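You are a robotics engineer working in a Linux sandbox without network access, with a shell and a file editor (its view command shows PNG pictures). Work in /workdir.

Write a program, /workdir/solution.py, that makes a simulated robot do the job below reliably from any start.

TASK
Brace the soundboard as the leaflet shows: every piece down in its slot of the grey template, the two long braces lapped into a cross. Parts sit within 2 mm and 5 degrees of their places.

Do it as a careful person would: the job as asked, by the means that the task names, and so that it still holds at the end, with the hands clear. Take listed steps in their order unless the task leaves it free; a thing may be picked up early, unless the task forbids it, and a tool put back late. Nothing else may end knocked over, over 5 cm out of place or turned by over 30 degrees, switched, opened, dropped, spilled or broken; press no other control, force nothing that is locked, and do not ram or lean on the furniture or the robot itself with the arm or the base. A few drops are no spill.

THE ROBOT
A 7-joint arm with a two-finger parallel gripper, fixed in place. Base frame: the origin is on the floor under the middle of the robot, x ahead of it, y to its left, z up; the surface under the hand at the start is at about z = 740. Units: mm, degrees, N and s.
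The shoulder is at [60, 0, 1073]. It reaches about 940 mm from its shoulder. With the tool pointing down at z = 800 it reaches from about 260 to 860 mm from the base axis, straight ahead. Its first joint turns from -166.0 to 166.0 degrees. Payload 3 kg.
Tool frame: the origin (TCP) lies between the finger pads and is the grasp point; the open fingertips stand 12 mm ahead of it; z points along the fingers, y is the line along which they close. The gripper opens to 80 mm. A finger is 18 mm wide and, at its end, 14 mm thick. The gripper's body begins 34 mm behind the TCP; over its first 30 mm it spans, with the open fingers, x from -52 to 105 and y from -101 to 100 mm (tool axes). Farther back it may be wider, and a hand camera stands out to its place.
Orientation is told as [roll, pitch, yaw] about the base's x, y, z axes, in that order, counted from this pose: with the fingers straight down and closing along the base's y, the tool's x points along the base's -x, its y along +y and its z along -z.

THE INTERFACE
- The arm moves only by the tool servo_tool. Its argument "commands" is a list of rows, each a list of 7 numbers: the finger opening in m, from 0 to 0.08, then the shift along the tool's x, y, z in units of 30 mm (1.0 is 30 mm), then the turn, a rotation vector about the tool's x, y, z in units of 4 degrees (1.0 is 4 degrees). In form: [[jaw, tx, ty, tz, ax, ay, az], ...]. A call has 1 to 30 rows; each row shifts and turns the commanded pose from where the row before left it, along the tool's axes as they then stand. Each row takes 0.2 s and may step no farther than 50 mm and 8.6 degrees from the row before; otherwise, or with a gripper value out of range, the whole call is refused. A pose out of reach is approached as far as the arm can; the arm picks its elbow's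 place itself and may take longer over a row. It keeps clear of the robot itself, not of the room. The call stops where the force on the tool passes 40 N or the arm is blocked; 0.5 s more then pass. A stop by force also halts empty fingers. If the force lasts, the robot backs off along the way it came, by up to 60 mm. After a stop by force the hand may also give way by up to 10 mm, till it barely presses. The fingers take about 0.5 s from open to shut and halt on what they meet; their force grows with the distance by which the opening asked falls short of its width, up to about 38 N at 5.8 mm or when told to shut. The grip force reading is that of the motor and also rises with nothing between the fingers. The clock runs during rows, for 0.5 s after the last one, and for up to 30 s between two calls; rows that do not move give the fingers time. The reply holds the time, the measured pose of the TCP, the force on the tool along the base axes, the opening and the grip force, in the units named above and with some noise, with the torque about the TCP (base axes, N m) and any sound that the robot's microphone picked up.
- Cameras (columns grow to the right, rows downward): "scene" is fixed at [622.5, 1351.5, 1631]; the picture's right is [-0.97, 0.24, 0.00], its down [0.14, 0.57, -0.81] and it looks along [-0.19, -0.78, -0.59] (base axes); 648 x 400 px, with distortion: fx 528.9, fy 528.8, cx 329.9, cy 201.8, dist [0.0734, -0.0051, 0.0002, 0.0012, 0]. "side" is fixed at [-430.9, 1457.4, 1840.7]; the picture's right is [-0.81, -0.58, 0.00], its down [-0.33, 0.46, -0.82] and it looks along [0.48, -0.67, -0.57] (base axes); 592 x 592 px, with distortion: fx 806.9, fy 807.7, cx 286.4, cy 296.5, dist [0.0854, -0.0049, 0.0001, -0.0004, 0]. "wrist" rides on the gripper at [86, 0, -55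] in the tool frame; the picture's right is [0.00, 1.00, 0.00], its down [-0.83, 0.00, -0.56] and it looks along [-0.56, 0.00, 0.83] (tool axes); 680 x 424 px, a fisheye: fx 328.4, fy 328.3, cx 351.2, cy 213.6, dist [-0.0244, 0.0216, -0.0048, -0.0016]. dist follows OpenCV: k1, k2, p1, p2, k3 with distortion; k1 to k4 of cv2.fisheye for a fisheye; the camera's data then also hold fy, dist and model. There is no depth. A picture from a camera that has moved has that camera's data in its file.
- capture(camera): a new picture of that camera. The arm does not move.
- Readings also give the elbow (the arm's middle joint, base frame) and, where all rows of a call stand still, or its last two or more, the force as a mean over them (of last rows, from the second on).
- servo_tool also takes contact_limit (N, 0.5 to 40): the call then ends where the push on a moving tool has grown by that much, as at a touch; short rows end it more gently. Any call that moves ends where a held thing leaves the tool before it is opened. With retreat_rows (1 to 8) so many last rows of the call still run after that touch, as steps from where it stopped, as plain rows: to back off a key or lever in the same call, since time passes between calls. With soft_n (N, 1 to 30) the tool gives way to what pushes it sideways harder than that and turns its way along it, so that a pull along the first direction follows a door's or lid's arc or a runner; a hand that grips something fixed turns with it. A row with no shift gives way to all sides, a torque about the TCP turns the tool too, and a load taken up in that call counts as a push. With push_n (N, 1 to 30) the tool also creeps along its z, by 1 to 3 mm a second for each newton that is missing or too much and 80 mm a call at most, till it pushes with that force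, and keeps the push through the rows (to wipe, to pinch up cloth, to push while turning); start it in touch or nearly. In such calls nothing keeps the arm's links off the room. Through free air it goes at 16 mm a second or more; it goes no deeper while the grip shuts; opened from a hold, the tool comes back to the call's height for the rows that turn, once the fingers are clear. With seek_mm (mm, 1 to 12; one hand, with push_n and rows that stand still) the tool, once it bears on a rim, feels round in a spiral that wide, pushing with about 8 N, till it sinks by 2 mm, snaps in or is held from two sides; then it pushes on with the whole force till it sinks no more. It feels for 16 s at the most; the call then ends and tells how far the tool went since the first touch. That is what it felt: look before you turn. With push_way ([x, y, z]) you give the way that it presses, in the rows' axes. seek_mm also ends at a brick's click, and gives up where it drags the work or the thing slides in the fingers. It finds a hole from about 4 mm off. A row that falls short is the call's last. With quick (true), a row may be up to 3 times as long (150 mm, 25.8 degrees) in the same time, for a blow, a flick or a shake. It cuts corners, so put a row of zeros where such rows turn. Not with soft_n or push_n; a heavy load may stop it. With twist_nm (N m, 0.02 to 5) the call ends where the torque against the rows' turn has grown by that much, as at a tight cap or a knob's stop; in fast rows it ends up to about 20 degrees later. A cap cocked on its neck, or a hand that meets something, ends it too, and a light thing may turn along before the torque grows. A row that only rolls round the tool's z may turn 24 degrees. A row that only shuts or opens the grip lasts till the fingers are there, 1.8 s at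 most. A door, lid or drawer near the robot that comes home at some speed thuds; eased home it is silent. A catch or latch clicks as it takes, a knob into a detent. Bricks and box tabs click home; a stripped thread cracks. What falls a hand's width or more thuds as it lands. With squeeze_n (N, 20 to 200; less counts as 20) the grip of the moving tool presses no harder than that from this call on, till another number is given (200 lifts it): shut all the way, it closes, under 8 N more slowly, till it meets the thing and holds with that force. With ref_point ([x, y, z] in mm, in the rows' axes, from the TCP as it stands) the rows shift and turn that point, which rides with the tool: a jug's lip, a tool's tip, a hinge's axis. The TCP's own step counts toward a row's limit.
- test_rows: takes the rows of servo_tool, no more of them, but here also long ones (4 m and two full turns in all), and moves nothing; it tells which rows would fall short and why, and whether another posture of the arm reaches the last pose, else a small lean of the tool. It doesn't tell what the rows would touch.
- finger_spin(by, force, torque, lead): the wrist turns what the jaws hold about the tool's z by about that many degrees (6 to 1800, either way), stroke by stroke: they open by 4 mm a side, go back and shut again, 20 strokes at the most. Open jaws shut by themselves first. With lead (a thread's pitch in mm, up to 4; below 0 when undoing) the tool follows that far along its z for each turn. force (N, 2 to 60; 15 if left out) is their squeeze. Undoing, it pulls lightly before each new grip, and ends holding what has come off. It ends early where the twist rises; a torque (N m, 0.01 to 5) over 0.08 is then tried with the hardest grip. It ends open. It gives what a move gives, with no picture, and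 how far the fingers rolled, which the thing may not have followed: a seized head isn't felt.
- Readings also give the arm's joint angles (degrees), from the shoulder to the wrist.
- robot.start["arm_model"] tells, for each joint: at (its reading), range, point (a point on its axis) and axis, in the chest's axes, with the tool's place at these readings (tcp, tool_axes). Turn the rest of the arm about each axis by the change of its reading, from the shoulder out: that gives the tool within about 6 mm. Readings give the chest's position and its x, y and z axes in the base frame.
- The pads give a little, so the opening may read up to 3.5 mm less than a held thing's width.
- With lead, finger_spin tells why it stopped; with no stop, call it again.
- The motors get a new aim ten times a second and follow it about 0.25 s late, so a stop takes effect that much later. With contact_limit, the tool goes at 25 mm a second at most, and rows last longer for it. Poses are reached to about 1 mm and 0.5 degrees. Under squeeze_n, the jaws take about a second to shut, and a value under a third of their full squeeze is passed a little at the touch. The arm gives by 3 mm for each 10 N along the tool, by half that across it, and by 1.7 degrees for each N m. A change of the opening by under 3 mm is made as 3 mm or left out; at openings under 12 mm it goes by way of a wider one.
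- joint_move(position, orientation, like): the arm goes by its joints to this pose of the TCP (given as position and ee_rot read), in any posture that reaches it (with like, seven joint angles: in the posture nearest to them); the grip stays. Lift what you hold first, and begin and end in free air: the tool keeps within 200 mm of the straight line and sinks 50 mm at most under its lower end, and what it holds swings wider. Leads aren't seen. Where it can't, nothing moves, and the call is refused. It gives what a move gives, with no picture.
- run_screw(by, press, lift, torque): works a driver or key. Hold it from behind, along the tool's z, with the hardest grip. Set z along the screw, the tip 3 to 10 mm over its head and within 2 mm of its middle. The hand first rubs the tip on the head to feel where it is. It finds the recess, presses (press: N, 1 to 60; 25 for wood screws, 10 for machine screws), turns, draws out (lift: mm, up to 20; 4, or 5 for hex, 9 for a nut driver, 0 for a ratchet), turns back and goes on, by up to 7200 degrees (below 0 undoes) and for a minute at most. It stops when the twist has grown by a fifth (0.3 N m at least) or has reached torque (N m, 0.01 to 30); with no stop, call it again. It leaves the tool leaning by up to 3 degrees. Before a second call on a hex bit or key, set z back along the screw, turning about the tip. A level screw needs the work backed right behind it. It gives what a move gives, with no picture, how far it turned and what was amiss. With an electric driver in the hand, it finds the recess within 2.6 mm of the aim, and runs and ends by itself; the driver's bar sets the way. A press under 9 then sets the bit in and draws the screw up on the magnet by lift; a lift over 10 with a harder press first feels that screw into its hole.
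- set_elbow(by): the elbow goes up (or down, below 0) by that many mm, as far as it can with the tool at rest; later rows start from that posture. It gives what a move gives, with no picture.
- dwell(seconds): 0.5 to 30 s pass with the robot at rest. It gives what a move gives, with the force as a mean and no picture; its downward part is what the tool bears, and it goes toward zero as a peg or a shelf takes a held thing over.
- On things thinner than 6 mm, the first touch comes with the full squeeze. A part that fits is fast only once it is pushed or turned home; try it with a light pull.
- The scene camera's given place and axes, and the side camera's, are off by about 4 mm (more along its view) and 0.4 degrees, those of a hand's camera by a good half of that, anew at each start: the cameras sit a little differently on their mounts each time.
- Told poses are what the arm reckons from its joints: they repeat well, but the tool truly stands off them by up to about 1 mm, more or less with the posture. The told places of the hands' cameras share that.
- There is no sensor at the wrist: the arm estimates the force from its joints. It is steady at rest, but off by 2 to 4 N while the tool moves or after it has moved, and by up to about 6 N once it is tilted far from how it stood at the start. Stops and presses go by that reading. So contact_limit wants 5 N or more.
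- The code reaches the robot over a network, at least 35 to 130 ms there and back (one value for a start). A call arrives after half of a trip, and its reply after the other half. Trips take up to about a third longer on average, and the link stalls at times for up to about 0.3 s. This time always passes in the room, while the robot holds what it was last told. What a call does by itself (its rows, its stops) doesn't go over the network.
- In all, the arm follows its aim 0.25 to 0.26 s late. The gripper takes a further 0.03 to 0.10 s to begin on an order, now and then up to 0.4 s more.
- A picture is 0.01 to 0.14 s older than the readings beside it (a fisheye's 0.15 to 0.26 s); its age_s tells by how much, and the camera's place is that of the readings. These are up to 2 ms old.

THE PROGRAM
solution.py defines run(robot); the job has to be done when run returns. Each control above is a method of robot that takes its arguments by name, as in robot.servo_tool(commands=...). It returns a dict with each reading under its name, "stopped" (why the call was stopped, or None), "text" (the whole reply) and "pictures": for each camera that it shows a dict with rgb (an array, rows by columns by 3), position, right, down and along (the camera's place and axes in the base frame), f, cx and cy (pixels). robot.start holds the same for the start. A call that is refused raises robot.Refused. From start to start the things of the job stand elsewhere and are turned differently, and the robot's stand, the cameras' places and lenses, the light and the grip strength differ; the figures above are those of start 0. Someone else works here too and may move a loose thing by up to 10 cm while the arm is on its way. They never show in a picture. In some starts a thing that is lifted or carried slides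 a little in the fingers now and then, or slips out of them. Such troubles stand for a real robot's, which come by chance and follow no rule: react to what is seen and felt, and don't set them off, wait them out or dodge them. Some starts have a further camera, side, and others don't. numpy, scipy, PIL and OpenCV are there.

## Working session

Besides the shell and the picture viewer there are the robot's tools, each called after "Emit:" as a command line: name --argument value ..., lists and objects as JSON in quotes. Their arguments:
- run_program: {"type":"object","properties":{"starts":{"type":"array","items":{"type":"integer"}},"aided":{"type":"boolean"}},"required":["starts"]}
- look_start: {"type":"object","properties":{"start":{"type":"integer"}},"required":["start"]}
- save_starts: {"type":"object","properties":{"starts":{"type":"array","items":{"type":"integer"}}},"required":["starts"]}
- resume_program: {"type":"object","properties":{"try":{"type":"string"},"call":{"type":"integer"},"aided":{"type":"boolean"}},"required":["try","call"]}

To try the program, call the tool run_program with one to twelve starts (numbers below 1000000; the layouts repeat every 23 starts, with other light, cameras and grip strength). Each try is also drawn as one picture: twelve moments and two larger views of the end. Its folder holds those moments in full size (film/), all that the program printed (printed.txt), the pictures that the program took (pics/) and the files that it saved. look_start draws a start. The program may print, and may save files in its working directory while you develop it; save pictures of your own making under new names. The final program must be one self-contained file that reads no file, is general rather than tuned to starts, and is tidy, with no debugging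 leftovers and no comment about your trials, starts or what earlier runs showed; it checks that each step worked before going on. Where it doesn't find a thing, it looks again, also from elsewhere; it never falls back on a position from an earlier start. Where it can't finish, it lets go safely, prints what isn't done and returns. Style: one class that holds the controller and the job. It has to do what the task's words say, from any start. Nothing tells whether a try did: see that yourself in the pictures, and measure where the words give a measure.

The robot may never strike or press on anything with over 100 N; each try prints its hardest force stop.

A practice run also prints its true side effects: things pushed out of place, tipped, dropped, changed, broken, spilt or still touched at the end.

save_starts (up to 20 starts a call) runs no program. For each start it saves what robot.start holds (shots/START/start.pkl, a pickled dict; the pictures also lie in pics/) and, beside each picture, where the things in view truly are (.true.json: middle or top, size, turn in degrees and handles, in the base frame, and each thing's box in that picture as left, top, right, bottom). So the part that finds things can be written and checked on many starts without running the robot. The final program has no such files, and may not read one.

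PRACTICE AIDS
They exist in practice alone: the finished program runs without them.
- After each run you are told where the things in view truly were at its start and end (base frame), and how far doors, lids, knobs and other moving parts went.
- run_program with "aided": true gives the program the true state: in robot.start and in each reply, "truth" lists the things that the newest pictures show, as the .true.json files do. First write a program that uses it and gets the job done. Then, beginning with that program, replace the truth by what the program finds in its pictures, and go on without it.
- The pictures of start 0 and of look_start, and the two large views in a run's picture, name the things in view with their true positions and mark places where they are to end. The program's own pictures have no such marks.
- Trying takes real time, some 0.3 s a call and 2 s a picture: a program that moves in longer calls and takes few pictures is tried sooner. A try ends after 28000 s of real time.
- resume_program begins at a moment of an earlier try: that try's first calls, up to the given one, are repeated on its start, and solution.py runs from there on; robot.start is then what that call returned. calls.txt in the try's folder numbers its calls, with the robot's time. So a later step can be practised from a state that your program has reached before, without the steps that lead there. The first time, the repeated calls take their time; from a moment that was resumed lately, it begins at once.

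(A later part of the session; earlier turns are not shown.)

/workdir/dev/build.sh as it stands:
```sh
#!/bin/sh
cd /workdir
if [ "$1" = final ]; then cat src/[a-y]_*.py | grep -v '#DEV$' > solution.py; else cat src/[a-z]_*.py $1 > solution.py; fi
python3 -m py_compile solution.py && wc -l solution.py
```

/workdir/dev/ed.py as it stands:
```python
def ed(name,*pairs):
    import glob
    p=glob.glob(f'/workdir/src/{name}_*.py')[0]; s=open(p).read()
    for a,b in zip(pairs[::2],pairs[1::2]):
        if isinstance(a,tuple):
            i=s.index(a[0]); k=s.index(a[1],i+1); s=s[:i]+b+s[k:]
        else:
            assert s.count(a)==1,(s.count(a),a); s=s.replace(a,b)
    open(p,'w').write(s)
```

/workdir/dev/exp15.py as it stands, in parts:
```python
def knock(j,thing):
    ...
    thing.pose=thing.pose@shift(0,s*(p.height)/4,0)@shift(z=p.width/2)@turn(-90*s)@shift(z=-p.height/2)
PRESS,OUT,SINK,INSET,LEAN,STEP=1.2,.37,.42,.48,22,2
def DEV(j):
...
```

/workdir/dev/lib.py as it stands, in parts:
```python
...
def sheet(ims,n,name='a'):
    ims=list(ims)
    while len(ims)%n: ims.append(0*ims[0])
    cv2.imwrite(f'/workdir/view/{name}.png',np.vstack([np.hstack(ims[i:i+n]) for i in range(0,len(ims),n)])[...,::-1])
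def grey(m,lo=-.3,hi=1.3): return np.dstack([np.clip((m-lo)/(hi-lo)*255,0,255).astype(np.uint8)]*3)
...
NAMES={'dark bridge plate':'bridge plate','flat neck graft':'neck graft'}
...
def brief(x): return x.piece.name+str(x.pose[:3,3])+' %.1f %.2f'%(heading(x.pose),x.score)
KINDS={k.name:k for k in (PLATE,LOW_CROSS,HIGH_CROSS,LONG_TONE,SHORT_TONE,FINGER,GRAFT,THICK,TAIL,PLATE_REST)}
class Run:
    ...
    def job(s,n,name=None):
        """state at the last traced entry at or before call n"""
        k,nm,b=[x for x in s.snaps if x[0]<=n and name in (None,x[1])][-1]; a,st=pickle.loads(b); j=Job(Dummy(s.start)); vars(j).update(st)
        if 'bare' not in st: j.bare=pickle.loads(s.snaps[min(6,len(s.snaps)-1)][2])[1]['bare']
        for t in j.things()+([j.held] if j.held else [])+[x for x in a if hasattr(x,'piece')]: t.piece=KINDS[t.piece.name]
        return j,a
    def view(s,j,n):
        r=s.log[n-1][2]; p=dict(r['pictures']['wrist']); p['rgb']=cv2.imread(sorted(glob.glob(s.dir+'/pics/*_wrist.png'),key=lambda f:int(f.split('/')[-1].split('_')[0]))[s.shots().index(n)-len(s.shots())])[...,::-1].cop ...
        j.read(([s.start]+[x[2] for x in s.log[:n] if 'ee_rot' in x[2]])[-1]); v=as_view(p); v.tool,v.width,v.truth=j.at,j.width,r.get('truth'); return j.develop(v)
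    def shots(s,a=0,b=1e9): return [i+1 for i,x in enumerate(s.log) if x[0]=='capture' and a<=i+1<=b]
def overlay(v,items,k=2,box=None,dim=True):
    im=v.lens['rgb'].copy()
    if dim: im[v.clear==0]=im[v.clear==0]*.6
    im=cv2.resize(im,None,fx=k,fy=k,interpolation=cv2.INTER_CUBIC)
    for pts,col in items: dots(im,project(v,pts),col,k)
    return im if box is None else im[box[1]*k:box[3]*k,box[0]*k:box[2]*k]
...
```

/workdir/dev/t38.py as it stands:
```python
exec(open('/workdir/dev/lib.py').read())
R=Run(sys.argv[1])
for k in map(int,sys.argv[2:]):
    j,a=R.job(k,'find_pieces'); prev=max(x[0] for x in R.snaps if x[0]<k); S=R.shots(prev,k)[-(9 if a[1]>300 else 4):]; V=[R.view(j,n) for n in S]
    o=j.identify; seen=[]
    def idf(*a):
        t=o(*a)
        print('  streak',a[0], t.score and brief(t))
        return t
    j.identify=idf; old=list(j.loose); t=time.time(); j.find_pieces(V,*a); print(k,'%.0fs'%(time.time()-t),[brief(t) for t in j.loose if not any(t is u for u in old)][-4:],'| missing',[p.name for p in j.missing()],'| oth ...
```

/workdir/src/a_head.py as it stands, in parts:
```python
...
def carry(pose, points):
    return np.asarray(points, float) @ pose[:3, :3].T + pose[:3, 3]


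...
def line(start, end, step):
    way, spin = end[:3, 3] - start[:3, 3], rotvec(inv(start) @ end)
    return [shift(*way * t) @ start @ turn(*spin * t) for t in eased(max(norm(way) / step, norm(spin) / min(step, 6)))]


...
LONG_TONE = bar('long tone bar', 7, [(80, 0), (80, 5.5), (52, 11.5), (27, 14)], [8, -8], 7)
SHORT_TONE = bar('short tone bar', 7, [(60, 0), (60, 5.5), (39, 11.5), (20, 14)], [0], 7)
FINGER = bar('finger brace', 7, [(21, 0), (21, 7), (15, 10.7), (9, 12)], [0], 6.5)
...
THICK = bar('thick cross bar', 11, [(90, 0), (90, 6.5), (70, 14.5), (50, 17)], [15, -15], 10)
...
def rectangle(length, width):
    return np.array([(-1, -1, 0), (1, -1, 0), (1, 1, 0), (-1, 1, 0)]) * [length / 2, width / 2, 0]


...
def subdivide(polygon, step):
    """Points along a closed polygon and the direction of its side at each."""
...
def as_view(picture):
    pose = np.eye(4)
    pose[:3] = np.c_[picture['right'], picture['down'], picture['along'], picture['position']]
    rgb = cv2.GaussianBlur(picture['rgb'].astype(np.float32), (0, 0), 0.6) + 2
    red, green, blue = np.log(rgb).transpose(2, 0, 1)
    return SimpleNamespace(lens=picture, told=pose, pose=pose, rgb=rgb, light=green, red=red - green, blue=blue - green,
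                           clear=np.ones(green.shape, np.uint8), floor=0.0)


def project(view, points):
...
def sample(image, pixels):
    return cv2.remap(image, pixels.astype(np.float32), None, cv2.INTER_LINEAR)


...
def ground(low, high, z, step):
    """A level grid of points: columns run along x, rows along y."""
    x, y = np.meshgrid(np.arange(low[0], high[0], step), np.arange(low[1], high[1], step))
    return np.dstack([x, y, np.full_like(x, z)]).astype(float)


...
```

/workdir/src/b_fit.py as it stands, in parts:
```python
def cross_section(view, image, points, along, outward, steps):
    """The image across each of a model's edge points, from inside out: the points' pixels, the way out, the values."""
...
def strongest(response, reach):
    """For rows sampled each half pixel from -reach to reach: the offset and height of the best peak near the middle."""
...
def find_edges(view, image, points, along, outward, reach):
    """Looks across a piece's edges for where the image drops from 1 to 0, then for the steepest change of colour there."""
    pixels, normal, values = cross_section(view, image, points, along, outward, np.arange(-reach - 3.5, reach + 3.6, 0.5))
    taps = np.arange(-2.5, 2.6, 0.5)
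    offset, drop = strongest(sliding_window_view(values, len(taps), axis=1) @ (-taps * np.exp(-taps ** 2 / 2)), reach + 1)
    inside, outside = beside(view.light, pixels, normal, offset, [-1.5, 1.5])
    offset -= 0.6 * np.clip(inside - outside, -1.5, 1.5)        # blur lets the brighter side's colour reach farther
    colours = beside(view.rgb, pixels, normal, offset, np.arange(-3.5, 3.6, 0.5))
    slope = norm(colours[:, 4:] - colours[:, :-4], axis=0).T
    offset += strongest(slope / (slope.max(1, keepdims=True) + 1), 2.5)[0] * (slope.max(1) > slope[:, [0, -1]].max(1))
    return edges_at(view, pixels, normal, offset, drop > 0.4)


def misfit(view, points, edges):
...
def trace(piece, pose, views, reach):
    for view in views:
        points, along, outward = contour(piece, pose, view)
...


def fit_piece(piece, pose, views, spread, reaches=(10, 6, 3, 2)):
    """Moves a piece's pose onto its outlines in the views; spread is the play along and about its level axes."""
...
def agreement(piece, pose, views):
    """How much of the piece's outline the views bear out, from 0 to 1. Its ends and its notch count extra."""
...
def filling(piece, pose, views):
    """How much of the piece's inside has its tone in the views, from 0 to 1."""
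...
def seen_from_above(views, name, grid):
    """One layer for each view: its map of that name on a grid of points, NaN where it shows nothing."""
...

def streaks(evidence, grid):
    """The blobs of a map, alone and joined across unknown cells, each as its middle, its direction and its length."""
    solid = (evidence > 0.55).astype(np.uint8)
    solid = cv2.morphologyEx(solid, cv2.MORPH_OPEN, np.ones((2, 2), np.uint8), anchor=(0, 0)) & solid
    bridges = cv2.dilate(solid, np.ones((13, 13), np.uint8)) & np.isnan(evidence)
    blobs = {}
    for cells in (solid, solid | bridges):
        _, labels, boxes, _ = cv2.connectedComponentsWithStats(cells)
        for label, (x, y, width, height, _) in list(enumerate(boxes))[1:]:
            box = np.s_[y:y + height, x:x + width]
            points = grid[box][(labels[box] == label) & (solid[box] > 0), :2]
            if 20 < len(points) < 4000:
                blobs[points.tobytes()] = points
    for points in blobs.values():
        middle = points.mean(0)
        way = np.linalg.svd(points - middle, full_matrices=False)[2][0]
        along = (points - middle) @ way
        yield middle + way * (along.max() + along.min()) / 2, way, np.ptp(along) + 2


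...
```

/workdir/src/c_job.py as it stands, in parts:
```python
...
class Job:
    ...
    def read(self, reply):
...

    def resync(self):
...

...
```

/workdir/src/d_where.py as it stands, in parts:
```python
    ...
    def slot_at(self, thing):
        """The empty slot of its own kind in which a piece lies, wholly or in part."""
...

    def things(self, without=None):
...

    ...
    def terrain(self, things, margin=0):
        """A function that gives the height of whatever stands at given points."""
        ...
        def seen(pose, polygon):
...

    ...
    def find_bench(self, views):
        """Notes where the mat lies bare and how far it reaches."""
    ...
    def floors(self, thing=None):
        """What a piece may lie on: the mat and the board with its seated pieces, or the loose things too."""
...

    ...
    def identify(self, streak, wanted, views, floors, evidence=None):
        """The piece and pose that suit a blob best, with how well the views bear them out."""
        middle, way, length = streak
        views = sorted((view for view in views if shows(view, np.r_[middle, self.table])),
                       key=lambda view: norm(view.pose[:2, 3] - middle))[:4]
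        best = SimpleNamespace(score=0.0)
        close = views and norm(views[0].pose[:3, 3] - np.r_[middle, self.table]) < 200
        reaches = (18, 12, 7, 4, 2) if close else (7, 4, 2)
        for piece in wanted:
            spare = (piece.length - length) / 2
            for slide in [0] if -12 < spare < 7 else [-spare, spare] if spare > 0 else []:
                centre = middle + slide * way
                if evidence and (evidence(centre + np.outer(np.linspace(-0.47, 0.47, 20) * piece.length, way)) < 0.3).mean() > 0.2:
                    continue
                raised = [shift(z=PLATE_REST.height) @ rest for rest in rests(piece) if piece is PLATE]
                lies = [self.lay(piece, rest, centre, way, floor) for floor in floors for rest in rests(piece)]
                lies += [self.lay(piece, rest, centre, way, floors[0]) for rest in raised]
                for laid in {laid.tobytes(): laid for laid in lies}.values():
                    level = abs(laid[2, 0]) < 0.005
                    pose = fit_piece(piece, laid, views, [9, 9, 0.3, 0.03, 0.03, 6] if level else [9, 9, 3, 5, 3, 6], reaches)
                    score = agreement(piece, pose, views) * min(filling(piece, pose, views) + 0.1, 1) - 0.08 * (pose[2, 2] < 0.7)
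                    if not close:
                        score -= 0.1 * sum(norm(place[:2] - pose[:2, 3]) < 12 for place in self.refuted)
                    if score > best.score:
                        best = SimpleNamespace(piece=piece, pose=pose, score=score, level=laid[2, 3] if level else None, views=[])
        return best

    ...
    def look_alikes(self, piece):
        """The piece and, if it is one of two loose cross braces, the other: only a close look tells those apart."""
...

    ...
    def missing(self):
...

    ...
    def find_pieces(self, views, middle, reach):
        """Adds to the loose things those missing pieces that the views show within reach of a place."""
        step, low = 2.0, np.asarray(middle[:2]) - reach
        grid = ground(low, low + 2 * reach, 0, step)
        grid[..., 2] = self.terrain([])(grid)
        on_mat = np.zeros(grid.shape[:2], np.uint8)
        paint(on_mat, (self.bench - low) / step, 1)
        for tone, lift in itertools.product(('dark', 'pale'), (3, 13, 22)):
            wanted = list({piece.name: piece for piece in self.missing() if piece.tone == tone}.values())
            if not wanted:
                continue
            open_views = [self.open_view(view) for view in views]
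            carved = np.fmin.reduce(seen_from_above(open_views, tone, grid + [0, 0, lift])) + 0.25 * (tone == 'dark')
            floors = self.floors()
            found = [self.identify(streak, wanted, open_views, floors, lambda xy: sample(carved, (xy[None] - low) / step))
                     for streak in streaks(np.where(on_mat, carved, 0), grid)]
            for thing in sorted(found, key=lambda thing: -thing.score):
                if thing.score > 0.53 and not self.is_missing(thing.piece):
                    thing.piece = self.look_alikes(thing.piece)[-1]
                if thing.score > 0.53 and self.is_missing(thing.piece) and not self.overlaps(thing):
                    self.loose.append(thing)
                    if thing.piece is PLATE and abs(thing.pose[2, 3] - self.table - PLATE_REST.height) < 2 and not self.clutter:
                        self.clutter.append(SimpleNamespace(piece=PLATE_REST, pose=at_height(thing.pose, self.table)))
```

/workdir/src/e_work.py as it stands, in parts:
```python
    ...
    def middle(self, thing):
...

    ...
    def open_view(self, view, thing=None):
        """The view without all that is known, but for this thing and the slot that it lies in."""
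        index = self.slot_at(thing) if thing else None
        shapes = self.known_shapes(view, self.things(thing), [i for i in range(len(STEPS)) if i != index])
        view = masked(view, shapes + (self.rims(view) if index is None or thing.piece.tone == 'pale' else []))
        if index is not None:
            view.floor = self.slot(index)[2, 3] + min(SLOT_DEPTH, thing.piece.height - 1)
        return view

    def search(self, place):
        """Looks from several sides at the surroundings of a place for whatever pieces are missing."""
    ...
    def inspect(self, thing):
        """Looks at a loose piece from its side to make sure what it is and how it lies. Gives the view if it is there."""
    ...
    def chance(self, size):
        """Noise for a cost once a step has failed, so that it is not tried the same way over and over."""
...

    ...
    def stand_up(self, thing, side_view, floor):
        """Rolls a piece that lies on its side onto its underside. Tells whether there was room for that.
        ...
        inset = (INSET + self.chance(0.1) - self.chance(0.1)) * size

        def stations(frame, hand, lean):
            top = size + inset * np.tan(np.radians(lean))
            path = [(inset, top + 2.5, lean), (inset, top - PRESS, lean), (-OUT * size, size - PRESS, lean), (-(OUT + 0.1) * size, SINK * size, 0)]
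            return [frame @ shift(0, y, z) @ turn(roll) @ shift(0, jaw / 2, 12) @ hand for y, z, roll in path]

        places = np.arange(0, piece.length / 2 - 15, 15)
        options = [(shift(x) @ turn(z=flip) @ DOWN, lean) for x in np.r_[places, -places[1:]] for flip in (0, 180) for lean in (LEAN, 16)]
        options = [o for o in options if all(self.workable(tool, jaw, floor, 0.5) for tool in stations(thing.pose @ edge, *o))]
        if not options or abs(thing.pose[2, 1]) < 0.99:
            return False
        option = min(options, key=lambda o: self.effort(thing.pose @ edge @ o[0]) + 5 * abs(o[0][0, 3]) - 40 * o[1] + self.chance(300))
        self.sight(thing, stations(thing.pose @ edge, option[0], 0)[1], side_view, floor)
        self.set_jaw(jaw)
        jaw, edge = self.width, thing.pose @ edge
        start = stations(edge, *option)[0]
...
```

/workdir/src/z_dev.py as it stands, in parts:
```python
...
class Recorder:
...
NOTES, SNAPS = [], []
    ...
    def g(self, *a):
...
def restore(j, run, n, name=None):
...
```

View /workdir/view/a.png

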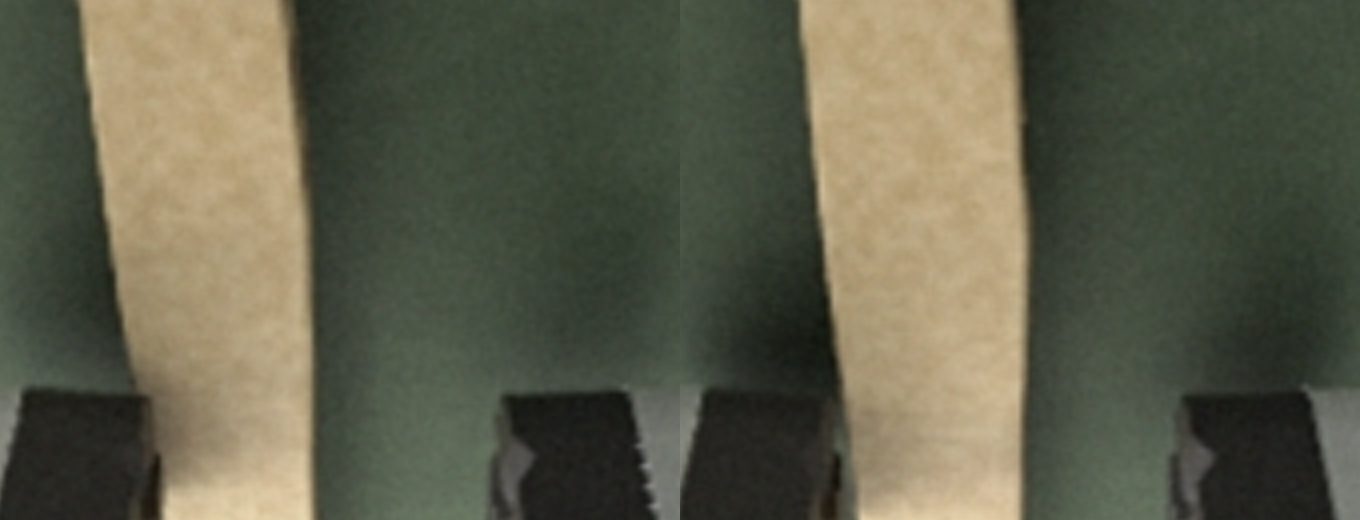

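```bash
cd /workdir; python3 - <<'E'
s=open('/workdir/dev/exp15.py').read()
s=s[:s.index('PRESS,OUT')]+'''P=[(1.2,.41,.55,.72,24,2),(.5,.41,.55,.72,24,5),(1.2,.2,.45,.72,24,1),(2.2,.6,.5,.72,24,2),(1.2,.41,.6,.9,26,2)]
def DEV(j):
    global PRESS,OUT,SINK,INSET,LEAN,STEP
    at,w,tw,wr=j.at,j.width,j.twist,j.wrist; restore(j,'030_start108',246,'inspect'); j.at,j.width,j.twist,j.wrist=at,w,tw,wr; j.resync()
    res={p:[] for p in P}
    for piece,xy in ((LONG_TONE,(0,0)),(FINGER,(411,725)),(SHORT_TONE,(0,0)),(THICK,(0,0))):
        for p in P*2:
          PRESS,OUT,SINK,INSET,LEAN,STEP=p; out=res[p]
          try:
            thing=min((t for t in j.loose if t.piece is piece),key=lambda t:norm(t.pose[:2,3]-xy)); v=j.inspect(thing)
            if v and thing.pose[2,2]>.7: knock(j,thing); v=j.inspect(thing)
            if not v: j.search(thing.pose[:3,3]); out.append('lost'); continue
            if thing.pose[2,2]>.7: out.append('noknock'); continue
            k=len(NOTES); side=np.sign(thing.pose[2,1])
            if not j.stand_up(thing,v,j.terrain(j.things(thing),1)): out.append('room'); break
            t=min(REC.log[-1][2]['truth'] or [dict(centre=np.zeros(3),tilt=0)],key=lambda t:norm(t['centre']-thing.pose[:3,3]))
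            out.append([l.split()[2] for l in NOTES[k:] if 'rolled' in l][-1]+('+' if t['tilt']<10 else '-')+'%.0f'%(-side*carry(inv(thing.pose),t['centre'])[1]))
          except (RuntimeError,ValueError) as e: out.append(str(e)[:30])
    for p in P: print(p,*res[p])
'''
open('/workdir/dev/exp15.py','w').write(s)
E
dev/build.sh dev/exp15.py
```

```text
1640 solution.py
```

Emit:
resume_program --try "030_start108" --call 246 --aided true

```text
start 108: the program ran to its end; ended at 1451 s after 392 calls; force stops 0; side effects: none; picture: runs/037_start108/film.png
truly, at the start (base frame, mm): top-notched cross brace middle [294.0, 431.0, 748.0], turned 50.0 degrees; bottom-notched cross brace middle [760.0, 127.0, 748.0], turned -139.0 degrees; thick cross bar middle [719.0, 11.0, 748.0], turned -146.0 degrees; long tone bar middle [147.0, 451.0, 747.0], turned -39.0 degrees; short tone bar middle [449.0, 610.0, 747.0], turned -172.0 degrees; finger brace middle [245.0, 656.0, 746.0], turned 37.0 degrees; finger brace middle [138.0, 645.0, 746.0], turned 156.0 degrees; finger brace middle [411.0, 725.0, 746.0], turned -137.0 degrees; finger brace middle [614.0, -15.0, 746.0], turned -142.0 degrees; finger brace middle [474.0, 42.0, 746.0], turned -108.0 degrees; finger brace middle [847.0, 100.0, 746.0], turned 95.0 degrees; flat neck graft middle [854.0, -125.0, 744.0], turned 89.0 degrees; tail block middle [298.0, 512.0, 755.0], turned 28.0 degrees; dark bridge plate middle [787.0, -43.0, 753.0], turned -32.0 degrees
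truly, at the end (base frame, mm): top-notched cross brace middle [489.0, 261.0, 763.0], turned 0.0 degrees; bottom-notched cross brace middle [523.0, 296.0, 763.0], turned -90.0 degrees; thick cross bar middle [725.0, 3.0, 745.0], turned -146.0 degrees; long tone bar middle [217.0, 413.0, 743.0], turned -125.0 degrees; short tone bar middle [452.0, 590.0, 747.0], turned -179.0 degrees; finger brace middle [245.0, 656.0, 746.0], turned 37.0 degrees; finger brace middle [138.0, 645.0, 746.0], turned 156.0 degrees; finger brace middle [409.0, 724.0, 743.0], turned -136.0 degrees; finger brace middle [614.0, -15.0, 746.0], turned -142.0 degrees; finger brace middle [474.0, 42.0, 746.0], turned -108.0 degrees; finger brace middle [847.0, 100.0, 746.0], turned 95.0 degrees; flat neck graft middle [854.0, -125.0, 744.0], turned 89.0 degrees; tail block middle [298.0, 512.0, 755.0], turned 28.0 degrees; dark bridge plate middle [473.0, 312.0, 757.0], turned -45.0 degrees; wooden rest middle [784.0, -42.0, 745.0], turned 56.0 degrees
(1.2, 0.41, 0.55, 0.72, 24, 2) 16-7 16-5 the arm fell short of a pose 16-7 16+0 24-5 24-8
(0.5, 0.41, 0.55, 0.72, 24, 5) 16-5 16-5 room 16-5 16-6 24-7 24-8
(1.2, 0.2, 0.45, 0.72, 24, 1) 16+2 16+2 16-6 16-6 24-7 24-8
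(2.2, 0.6, 0.5, 0.72, 24, 2) 16+1 16-8 16+-1 16+-0 24-6 24-7
(1.2, 0.41, 0.6, 0.9, 26, 2) 16-7 16-6 16-6 16+1 26-7 26-8
calls 392 cpu 16 seated 3
```

```bash
cd /workdir; python3 - <<'E'
s=open('/workdir/dev/exp15.py').read()
s=s.replace(s[s.index('P=[('):s.index('def DEV')],'P=[(1.4,.37,.42,.45,14,2),(1.4,.37,.35,.38,7,2),(2.2,.5,.4,.5,14,2),(1.2,.2,.35,.5,14,1),(1.5,.3,.25,.3,0,1)]\n').replace("for p in P*2:","for p in P*3:").replace("(FINGER,(411,725))","(FINGER,(245,656))").replace("'room'); break","'room')").replace("out.append('room')","out.append('room'); continue")
open('/workdir/dev/exp15.py','w').write(s)
E
sed -i 's/for lean in (LEAN, 16)\]/for lean in (LEAN,)]/' src/e_work.py; dev/build.sh dev/exp15.py
```

```text
1640 solution.py
```

Emit:
resume_program --try "030_start108" --call 246 --aided true

```text
start 108: the program ran to its end; ended at 2567 s after 894 calls; force stops 0; side effects: none; picture: runs/038_start108/film.png
truly, at the start (base frame, mm): top-notched cross brace middle [294.0, 431.0, 748.0], turned 50.0 degrees; bottom-notched cross brace middle [760.0, 127.0, 748.0], turned -139.0 degrees; thick cross bar middle [719.0, 11.0, 748.0], turned -146.0 degrees; long tone bar middle [147.0, 451.0, 747.0], turned -39.0 degrees; short tone bar middle [449.0, 610.0, 747.0], turned -172.0 degrees; finger brace middle [245.0, 656.0, 746.0], turned 37.0 degrees; finger brace middle [138.0, 645.0, 746.0], turned 156.0 degrees; finger brace middle [411.0, 725.0, 746.0], turned -137.0 degrees; finger brace middle [614.0, -15.0, 746.0], turned -142.0 degrees; finger brace middle [474.0, 42.0, 746.0], turned -108.0 degrees; finger brace middle [847.0, 100.0, 746.0], turned 95.0 degrees; flat neck graft middle [854.0, -125.0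, 744.0], turned 89.0 degrees; tail block middle [298.0, 512.0, 755.0], turned 28.0 degrees; dark bridge plate middle [787.0, -43.0, 753.0], turned -32.0 degrees
truly, at the end (base frame, mm): top-notched cross brace middle [489.0, 261.0, 763.0], turned 0.0 degrees; bottom-notched cross brace middle [523.0, 296.0, 763.0], turned -90.0 degrees; thick cross bar middle [717.0, 16.0, 748.0], turned -146.0 degrees; long tone bar middle [227.0, 410.0, 743.0], turned -124.0 degrees; short tone bar middle [452.0, 595.0, 743.0], turned -172.0 degrees; finger brace middle [260.0, 636.0, 743.0], turned 37.0 degrees; finger brace middle [138.0, 645.0, 746.0], turned 156.0 degrees; finger brace middle [411.0, 725.0, 746.0], turned -137.0 degrees; finger brace middle [614.0, -15.0, 746.0], turned -142.0 degrees; finger brace middle [474.0, 42.0, 746.0], turned -108.0 degrees; finger brace middle [847.0, 100.0, 746.0], turned 95.0 degrees; flat neck graft middle [854.0, -125.0, 744.0], turned 89.0 degrees; tail block middle [298.0, 512.0, 755.0], turned 28.0 degrees; dark bridge plate middle [473.0, 312.0, 757.0], turned -45.0 degrees; wooden rest middle [784.0, -42.0, 745.0], turned 56.0 degrees
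(1.4, 0.37, 0.42, 0.45, 14, 2) 14+0 14+1 14-6 14+2 14+2 the arm fell short of a pose 14+1 14+1 14-7 14+0 14+0 14-7
(1.4, 0.37, 0.35, 0.38, 7, 2) 7-7 7-4 7-4 7-7 lost 7-9 7-4 7-6 7-6 7+1 7+-0 7+0
(2.2, 0.5, 0.4, 0.5, 14, 2) 14+0 14+0 14+1 14+0 14+-0 lost 14-6 14-7 14+0 14+-2 14-6 14-8
(1.2, 0.2, 0.35, 0.5, 14, 1) 14+2 14-7 14-5 14+2 14-5 14-7 14-6 14+2 14-6 14+-0 14+2 14+3
(1.5, 0.3, 0.25, 0.3, 0, 1) 0-7 0-8 0-4 0+3 0-7 0-6 0-7 0+2 0-5 0+-0 0-7 0+-0
calls 894 cpu 33 seated 3
```

```bash
cd /workdir; grep -B4 -A2 " short \[" runs/038_start108/trace.txt runs/037_start108/trace.txt | cut -c20-190 | head -24; cd dev; python3 - <<'E'
from ed import ed
ed('e', """        inset = (INSET + self.chance(0.1) - self.chance(0.1)) * size

        def stations(frame, hand, lean):
            top = size + inset * np.tan(np.radians(lean))
            path = [(inset, top + 2.5, lean), (inset, top - PRESS, lean), (-OUT * size, size - PRESS, lean), (-(OUT + 0.1) * size, SINK * size, 0)]
""", """        scatter = self.chance(0.1) - self.chance(0.1)

        def stations(frame, hand, lean):
            inset = (0.28 + lean / 75 + scatter) * size
            top = size + inset * np.tan(np.radians(lean))
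            path = [(inset, top + 2.5, lean), (inset, top - 1.7, lean), (-0.4 * size, size - 1.7, lean), (-0.5 * size, 0.8 * inset, 0)]
""", "for lean in (LEAN,)]", "for lean in (14, 0)]", "size / STEP", "size / 2")
E
```

```text
race.txt-380    side finger brace(264.6 630.5 740.1 36.9)0.75
race.txt-380 inspect finger brace(264.6 630.5 740.1 36.9)0.75 -> .
race.txt-382    side finger brace(266.3 627.8 743.4 36.9)0.87
race.txt-382 inspect finger brace(266.3 627.8 743.4 36.9)0.87 -> .
race.txt:384    short [ 27.13 -39.95 103.91  62.02   7.62 -54.07] [ 75.7  692.45 861.1   81.4   30.1    0.  ] 875.02
race.txt:385    short [ 27.13 -40.45 104.11  61.81   7.59 -54.1 ] [ 75.69 691.96 861.3   81.41  30.3    0.  ] 875.02
race.txt-387    side finger brace(266.3 627.5 743.4 36.9)0.86
race.txt-387 inspect finger brace(266.3 627.5 743.4 36.9)0.86 -> .

race.txt-133    side finger brace(411.7 724.1 740.0 42.8)0.93
race.txt-133 inspect finger brace(411.7 724.1 740.0 42.8)0.93 -> .
race.txt-136    along [0.6  0.02 0.06] 0.04 0.9 dz -0.18
race.txt-141    trim 3 [0.13 0.01 0.05] [-0.1   0.   -0.08]
race.txt:143    short [  1.44 -10.74 -28.79   0.21  -0.08   0.08] [ 64.16 800.08 761.2  -21.26   0.1   -0.2 ] 725.14
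race.txt:144    short [  1.54 -10.74 -28.99   0.21  -0.08   0.08] [ 64.16 800.13 761.   -21.26   0.1   -0.2 ] 725.14
race.txt-146    side finger brace(413.7 719.4 743.6 44.0)0.88
race.txt-146 inspect finger brace(413.7 719.4 743.6 44.0)0.88 -> .
```

```bash
cd /workdir; cat > dev/t42.py <<'E'
"""replay an inspect and draw its best fit with found edges"""
exec(open('/workdir/dev/lib.py').read())
ims=[]
for arg in sys.argv[1:]:
    name,n=arg.split(':'); n=int(n); R=Run(name); j,a=R.job(n-1,'inspect'); thing=min(j.loose,key=lambda t:norm(t.pose-a[0].pose)); piece=thing.piece
    v=j.open_view(R.view(j,n),thing); way=thing.pose[:2,0]/norm(thing.pose[:2,0])
    f=j.identify((j.middle(thing)[:2],way,piece.length),j.look_alikes(piece),[v],j.floors(thing))
    t=min(v.truth,key=lambda t:norm(t['centre']-j.middle(f))) if v.truth else None
    print(arg,brief(f),'agree %.2f fill %.2f'%(agreement(f.piece,f.pose,[v]),filling(f.piece,f.pose,[v])),j.middle(f),f.pose[2,:3],t and (t['centre'],t['yaw'],t['tilt'],t['foot_top_z']))
    px=project(v,carry(f.pose,f.piece.corners)); c=((px.min(0)+px.max(0))/2).astype(int); k=1 if np.ptp(px[:,0])>300 else 2 if np.ptp(px[:,0])>150 else 4; w,h=340//k,106//k+(0 if k>1 else 0)
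    w,h=340//k,140//k; c=np.clip(c,(w,h),(680-w,424-h)); box=(c[0]-w,c[1]-h,c[0]+w,c[1]+h)
    for base in (overlay(v,[],k),cv2.resize(grey(getattr(v,piece.tone)),None,fx=k,fy=k)):
        for pts,e in trace(f.piece,f.pose,[v],3):
            P=project(v,carry(f.pose,pts))
            for p,vis,fo,off in zip(P,e.visible,e.found,e.offset):
                cv2.circle(base,tuple(np.round((p+.5)*k-.5).astype(int)),1,(0,0,255) if not vis else (0,255,0) if fo and abs(off)<1.5 else (255,0,0),-1)
        ims.append(base[box[1]*k:box[3]*k,box[0]*k:box[2]*k])
sheet(ims,2)
E
python3 dev/t42.py 030_start108:666 030_start108:787 030_start104:604 030_start104:642
```

```text
030_start108:666 finger brace[460.04 174.6  763.62] 28.5 0.40 agree 0.48 fill 0.93 [457.18 179.87 763.62] [ 0. -1. -0.] ([456.0, 179.0, 762.0], 38.0, 81, [752.0, 772.0])
030_start108:787 finger brace[459.94 174.65 763.65] 28.3 0.39 agree 0.47 fill 0.96 [457.1  179.94 763.65] [ 0. -1. -0.] ([456.0, 179.0, 762.0], 38.0, 81, [752.0, 772.0])
030_start104:604 bottom-notched cross brace[532.98 250.7  763.48] 17.4 0.42 agree 0.53 fill 0.84 [535.37 243.06 763.48] [0. 1. 0.] ([535.0, 243.0, 763.0], 18.0, 90, [760.0, 767.0])
030_start104:642 bottom-notched cross brace[532.69 250.7  763.47] 17.4 0.41 agree 0.52 fill 0.84 [535.08 243.06 763.47] [0. 1. 0.] ([535.0, 243.0, 763.0], 18.0, 90, [760.0, 767.0])
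```

View /workdir/view/a.png

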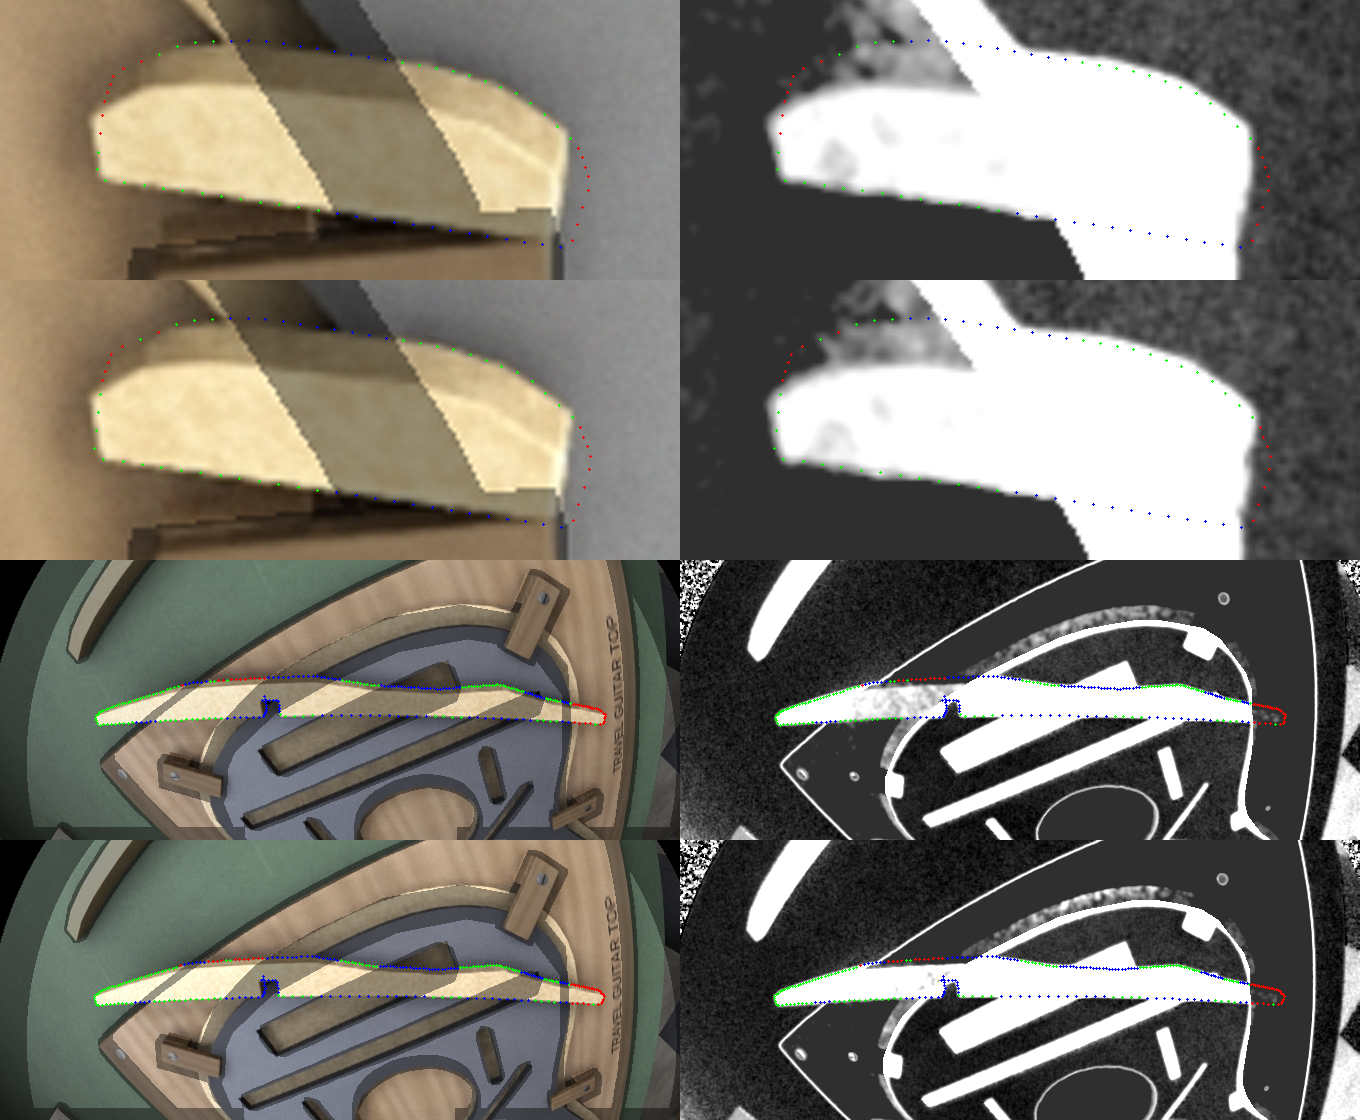

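```bash
cd /workdir; nproc; free -g | head -2; cat > dev/t43.py <<'E'
"""regression of close looks against truth"""
import os; os.environ['OMP_NUM_THREADS']=os.environ['OPENBLAS_NUM_THREADS']='1'
exec(open('/workdir/dev/lib.py').read())
from multiprocessing import Pool
cv2.setNumThreads(1)
def note(*a): pass
def one(name):
    R=Run(name); out=[]; seen=set()
    for k,nm,b in R.snaps:
        if nm!='inspect': continue
        j,a=R.job(k,'inspect')
        if not j.loose: continue
        thing=min(j.loose,key=lambda t:norm(t.pose-a[0].pose)); S=R.shots(k+1,k+4)
        if not S or j.slot_at(thing) is not None or (thing.piece.name,*np.round(thing.pose[:2,3]/4)) in seen: continue
        seen.add((thing.piece.name,*np.round(thing.pose[:2,3]/4)))
        piece=thing.piece; v=j.open_view(R.view(j,S[0]),thing); way=thing.pose[:2,0]/norm(thing.pose[:2,0])
        f=j.identify((j.middle(thing)[:2],way,piece.length),j.look_alikes(piece),[v],j.floors(thing))
        T=[t for t in v.truth or [] if KINDS.get(NAMES.get(t['name'],t['name'])) is not None and KINDS[NAMES.get(t['name'],t['name'])].length==piece.length]
        there=[t for t in T if norm(t['centre']-j.middle(thing))<12]
        if not f.score: out.append((name[-3:],S[0],piece.name[:6],0,bool(there),False,0,0)); continue
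        t=min(T,key=lambda t:norm(t['centre']-j.middle(f))) if T else None
        d=norm(t['centre']-j.middle(f)) if t else 99; dt=abs(t['tilt']-np.degrees(np.arccos(np.clip(f.pose[2,2],-1,1)))) if t else 99
        out.append((name[-3:],S[0],piece.name[:6],round(float(f.score),2),bool(there),bool(d<2.6 and dt<12 and KINDS[NAMES.get(t['name'],t['name'])] is f.piece),round(float(d),1),round(float(dt))))
    return out
runs=[d.split('/')[-1] for p in sys.argv[1:] for d in sorted(glob.glob('/workdir/runs/'+p+'*'))]
O=sum(Pool(os.cpu_count()).map(one,runs,1),[])
good=np.array([o[3] for o in O if o[5]]); print('right',len(good),np.percentile(good,[0,2,10,50]))
print('right but low',[o[:4] for o in O if o[5] and o[3]<.62])
print('there but misfit',[o[:4]+o[6:] for o in O if o[4] and not o[5]])
print('not there',[o[:4] for o in O if not o[4] and not o[5] and o[3]>.35])
E
time python3 dev/t43.py 025 028 030
```

```text
2
               total        used        free      shared  buff/cache   available
Mem:               3           0           3           0           0           3
right 289 [0.4  0.65 0.83 0.9 ]
right but low [('104', 276, 'bottom', 0.52), ('108', 666, 'finger', 0.4), ('110', 66, 'bridge', 0.53), ('110', 85, 'bridge', 0.56), ('110', 715, 'neck g', 0.61)]
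there but misfit [('108', 107, 'top-no', 0.87, 0.8, 0), ('108', 222, 'long t', 0.88, 4.1, 74), ('108', 656, 'finger', 0.37, 4.3, 81), ('109', 83, 'bridge', 0.91, 3.3, 3), ('110', 123, 'top-no', 0.76, 1.3, 0), ('110', 373, 'finger', 0.81, 3.8, 90), ('110', 383, 'finger', 0.68, 3.8, 90), ('110', 852, 'tail b', 0.86, 1.4, 180)]
not there [('t72', 334, 'neck g', 0.41), ('101', 372, 'finger', 0.51), ('101', 563, 'finger', 0.58), ('104', 179, 'top-no', 0.42)]
real	0m21.448s
user	0m35.673s
sys	0m2.295s
```

```bash
cd /workdir/dev; python3 - <<'E'
from ed import ed
ed('a', "clear=np.ones(green.shape, np.uint8), floor=0.0)", "clear=np.ones(green.shape, np.uint8), floor=0.0, seams=False)")
ed('b', '''    """Looks across a piece's edges for where the image drops from 1 to 0, then for the steepest change of colour there."""
    pixels, normal, values = cross_section(view, image, points, along, outward, np.arange(-reach - 3.5, reach + 3.6, 0.5))
    taps = np.arange(-2.5, 2.6, 0.5)
    offset, drop = strongest(sliding_window_view(values, len(taps), axis=1) @ (-taps * np.exp(-taps ** 2 / 2)), reach + 1)
''', '''    """Looks across a piece's edges for where the image drops from 1 to 0, then for the steepest change of colour there.

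    Where the view allows seams and wood lies before wood, a step in brightness will do as well.
    """
    taps = np.arange(-2.5, 2.6, 0.5)
    layers = np.dstack([image, view.light, view.wood])
    pixels, normal, values = cross_section(view, layers, points, along, outward, np.arange(-reach - 3.5, reach + 3.6, 0.5))
    windows = sliding_window_view(values, len(taps), axis=1)
    drops, steps, _ = np.moveaxis(windows @ (-taps * np.exp(-taps ** 2 / 2)), 2, 0)
    seams = 0.55 * np.tanh(abs(steps) / 0.3) * (windows[:, :, 2].min(2) > 0.4) * view.seams
    offset, drop = strongest(np.maximum(drops, seams), reach + 1)
''',
'''    for points in blobs.values():
        middle = points.mean(0)
        way = np.linalg.svd(points - middle, full_matrices=False)[2][0]
        along = (points - middle) @ way
        yield middle + way * (along.max() + along.min()) / 2, way, np.ptp(along) + 2
''', '''    for points in blobs.values():
        yield axis_of(points)
        band = fullest_band(points)
        if band.mean() < 0.9:           # pieces that touch make one blob
            yield axis_of(points[band])
''',
'''def streaks(evidence, grid):
''', '''def axis_of(points):
    middle = points.mean(0)
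    way = np.linalg.svd(points - middle, full_matrices=False)[2][0]
    along = (points - middle) @ way
    return middle + way * (along.max() + along.min()) / 2, way, np.ptp(along) + 2


def fullest_band(points):
    """Which of the points lie along the straight strip of a brace's width that holds most of them."""
    angles = np.radians(np.arange(0, 180, 1.5))
    offsets = np.c_[np.cos(angles), np.sin(angles)] @ points.T
    offsets -= offsets.min(1, keepdims=True)
    counts = [np.convolve(np.bincount(np.round(row).astype(int)), np.ones(9)) for row in offsets]
    best = np.argmax([row.max() for row in counts])
    return abs(offsets[best] + 4 - counts[best].argmax()) < 7


def streaks(evidence, grid):
''')
ed('e', """        if index is not None:
            view.floor =""", """        view.seams = index is None and not self.held
        if index is not None:
            view.floor =""")
ed('d', """            for slide in [0] if -12 < spare < 7 else [-spare, spare] if spare > 0 else []:
""", """            for slide in [0] * (-12 < spare < 7) + [-spare, spare] * (abs(spare) >= 7 and spare > -0.1 * piece.length):
""".replace("[0] * (-12 < spare < 7)","[0] * bool(-12 < spare < 7)").replace("* (abs(spare)","* bool(abs(spare)"),
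"""                for laid in {laid.tobytes(): laid for laid in lies}.values():
                    level = abs(laid[2, 0]) < 0.005
                    pose = fit_piece(piece, laid, views, [9, 9, 0.3, 0.03, 0.03, 6] if level else [9, 9, 3, 5, 3, 6], reaches)
                    score = agreement(piece, pose, views) * min(filling(piece, pose, views) + 0.1, 1) - 0.08 * (pose[2, 2] < 0.7)
""", """                around = carry(lies[0], subdivide(rectangle(piece.length + 6, piece.width + 6), 3)[0])
                uneven = bool(close and np.ptp(floors[1](around)) > 2)
                for laid, tilted in {(laid.tobytes(), tilted): (laid, tilted) for laid in lies for tilted in {False, uneven}}.values():
                    level = abs(laid[2, 0]) < 0.005 and not tilted
                    spread = [9, 9, 0.3, 0.03, 0.03, 6] if level else [9, 9, 5, 10, 10, 6] if tilted else [9, 9, 3, 5, 3, 6]
                    pose = fit_piece(piece, laid, views, spread, reaches)
                    score = agreement(piece, pose, views) * min(filling(piece, pose, views) + 0.1, 1)
                    score -= 0.08 * (pose[2, 2] < 0.7) + 0.06 * tilted
""", "itertools.product(('dark', 'pale'), (3, 13, 22))", "itertools.product(('dark', 'pale'), (3, 13, 22, 3))")
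E
cd ..; time python3 dev/t43.py 025 028 030; python3 dev/t38.py 030_start109 157 175 | grep -v streak | cut -c1-400
```

```text
right 288 [0.56 0.75 0.84 0.9 ]
right but low [('110', 85, 'bridge', 0.56)]
there but misfit [('108', 107, 'top-no', 0.87, 0.8, 0), ('108', 222, 'long t', 0.88, 4.1, 74), ('108', 656, 'finger', 0.53, 17.4, 18), ('109', 83, 'bridge', 0.91, 3.3, 3), ('110', 123, 'top-no', 0.79, 1.1, 0), ('110', 162, 'top-no', 0.86, 0.9, 0), ('110', 373, 'finger', 0.86, 2.5, 87), ('110', 383, 'finger', 0.77, 2.2, 83), ('110', 852, 'tail b', 0.86, 1.4, 180)]
not there [('t72', 334, 'neck g', 0.45), ('101', 372, 'finger', 0.58), ('101', 563, 'finger', 0.57), ('104', 145, 'top-no', 0.38), ('104', 179, 'top-no', 0.42), ('109', 211, 'top-no', 0.37)]
157 3s ['top-notched cross brace[ 94.1  528.1  740.59] -148.5 0.53'] | missing [] | other []
175 16s ['finger brace[968.39 332.57 740.2 ] 112.3 0.54', 'short tone bar[165.7  642.7  742.26] 141.5 0.93', 'thick cross bar[636.48  83.37 740.49] 11.8 0.91', 'finger brace[242.29 631.29 740.37] 42.5 0.86'] | missing [] | other []
real	0m28.095s
user	0m48.330s
sys	0m1.504s
```

```bash
cd /workdir; cat > dev/t44.py <<'E'
"""regression of find_pieces against truth"""
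import os; os.environ['OMP_NUM_THREADS']=os.environ['OPENBLAS_NUM_THREADS']='1'
exec(open('/workdir/dev/lib.py').read())
from multiprocessing import Pool
cv2.setNumThreads(1)
def note(*a): pass
def kind_of(t): return KINDS.get(NAMES.get(t['name'],t['name']))
def one(name):
    R=Run(name); out=[]; seen={}
    for k in [x[0] for x in R.snaps if x[1]=='find_pieces']:
        j,a=R.job(k,'find_pieces'); prev=max(x[0] for x in R.snaps if x[0]<k); first=a[1]>300 and k<40
        S=R.shots(0,k)[1:11] if first else R.shots(prev,k)[-(9 if a[1]>300 else 4):]
        key=(tuple(np.round(np.array(a[0][:2])/30)),a[1],len(j.missing())); seen[key]=seen.get(key,0)+1
        if seen[key]>1 or not j.missing(): continue
        V=[R.view(j,n) for n in S]
        if first: j.find_bench(V)
        T=list({(t['name'],tuple(np.round(np.array(t['centre'])/5))):t for v in V for t in v.truth or [] if kind_of(t)}.values())
        old=j.things(); wanted=j.missing(); t0=time.process_time(); j.find_pieces(V,*a); dt=time.process_time()-t0
        new=[t for t in j.loose if not any(t is u for u in old)]
        for th in new:
            ok=any(kind_of(t).length==th.piece.length and norm(t['centre']-j.middle(th))<9 for t in T)
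            out.append(('TP' if ok else 'FP',name[-3:],k,th.piece.name[:5],round(float(th.score),2),tuple(int(x) for x in j.middle(th))))
        for t in T:
            if any(kind_of(t).length==w.length for w in wanted) and norm(np.array(t['centre'][:2])-a[0][:2])<a[1]*.8 and not any(th.piece.length==kind_of(t).length and norm(t['centre']-j.middle(th))<9 for th in j.things()):
                out.append(('FN',name[-3:],k,t['name'][:5],t['tilt'],tuple(int(x) for x in t['centre'])))
        out.append(('T',dt))
    return out
runs=[d.split('/')[-1] for p in sys.argv[1:] for d in sorted(glob.glob('/workdir/runs/'+p+'*'))]
O=sum(Pool(2).map(one,runs,1),[])
good=np.array([o[4] for o in O if o[0]=='TP']); print('TP',len(good),np.percentile(good,[0,1,3,10,50]),'cpu max %.0f'%max(o[1] for o in O if o[0]=='T'))
print('low',[o[1:5] for o in O if o[0]=='TP' and o[4]<.62])
for tag in ('FP','FN'): print(tag,*[' '.join(map(str,o[1:]))+';' for o in O if o[0]==tag])
E
time python3 dev/t44.py 025 028 030
```

```text
TP 324 [0.56 0.63 0.66 0.75 0.87] cpu max 24
low [('104', 187, 'top-n', 0.57), ('108', 654, 'finge', 0.56)]
FP t72 362 neck  0.62 (980, 388, 744); 101 369 finge 0.64 (1005, 360, 746); 104 141 finge 0.87 (344, 455, 765); 109 157 top-n 0.53 (94, 528, 748); 109 175 finge 0.54 (968, 332, 746); 109 209 finge 0.55 (737, 70, 745); 109 245 finge 0.63 (748, 80, 745);
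FN t72 362 flat  0 (638, -42, 744); 101 369 finge 0 (528, 40, 754); 104 121 top-n 0 (320, 557, 768); 104 141 finge 0 (100, 598, 746); 104 230 botto 90 (535, 243, 763); 104 250 botto 90 (535, 243, 763); 104 284 botto 90 (535, 243, 763); 104 1275 botto 90 (535, 243, 763); 109 157 top-n 0 (138, 555, 748); 109 175 finge 0 (79, 528, 746);
real	3m27.455s
user	6m40.039s
sys	0m2.761s
```

```bash
cd /workdir; cat > dev/t45.py <<'E'
"""evidence maps round a place: RUN:call:x,y"""
exec(open('/workdir/dev/lib.py').read())
rows=[]
for arg in sys.argv[1:]:
    name,k,xy=arg.split(':'); k=int(k); P=np.array([float(x) for x in xy.split(',')]); R=Run(name)
    j,a=R.job(k,'find_pieces'); prev=max(x[0] for x in R.snaps if x[0]<k); V=[R.view(j,n) for n in R.shots(prev,k)[-(9 if a[1]>300 else 4):]]
    O=[j.open_view(v) for v in V]; g=ground(P-170,P+170,0,1.0); g[...,2]=j.terrain([])(g); ims=[]
    v=min(V,key=lambda v:norm(project(v,np.r_[P,760])-[340,150])); ims.append(np.clip(sample(v.rgb,project(v,g+[0,0,5])),0,255).astype(np.uint8))
    for lift in (3,13,22):
        c=np.fmin.reduce(seen_from_above(O,'pale',g+[0,0,lift])); im=grey(np.nan_to_num(c)); im[np.isnan(c)]=(0,0,160); im[c>.55]=(255,255,0)
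        for m,w,l in streaks(c[::2,::2],g[::2,::2]): cv2.line(im,tuple((m-w*l/2-P+170).astype(int)),tuple((m+w*l/2-P+170).astype(int)),(255,0,0),1)
        ims.append(im)
    rows+=ims; print(arg,a,[p.name for p in j.missing()][:4])
sheet(rows,4)
E
python3 dev/t45.py 030_start104:121:320,557 030_start104:230:535,243 030_start109:157:138,555 025_start72:362:638,-42
```

```text
030_start104:121:320,557 [array([332.13, 526.59, 740.  ]), 240] ['top-notched cross brace']
030_start104:230:535,243 [array([497.64, 290.06, 740.  ]), 240] ['bottom-notched cross brace']
030_start109:157:138,555 [array([226.94, 502.5 , 740.1 ]), 240] ['top-notched cross brace']
025_start72:362:638,-42 [array([416.64, 367.99, 760.1 ]), 720] ['neck graft', 'thick cross bar', 'tail block']
```

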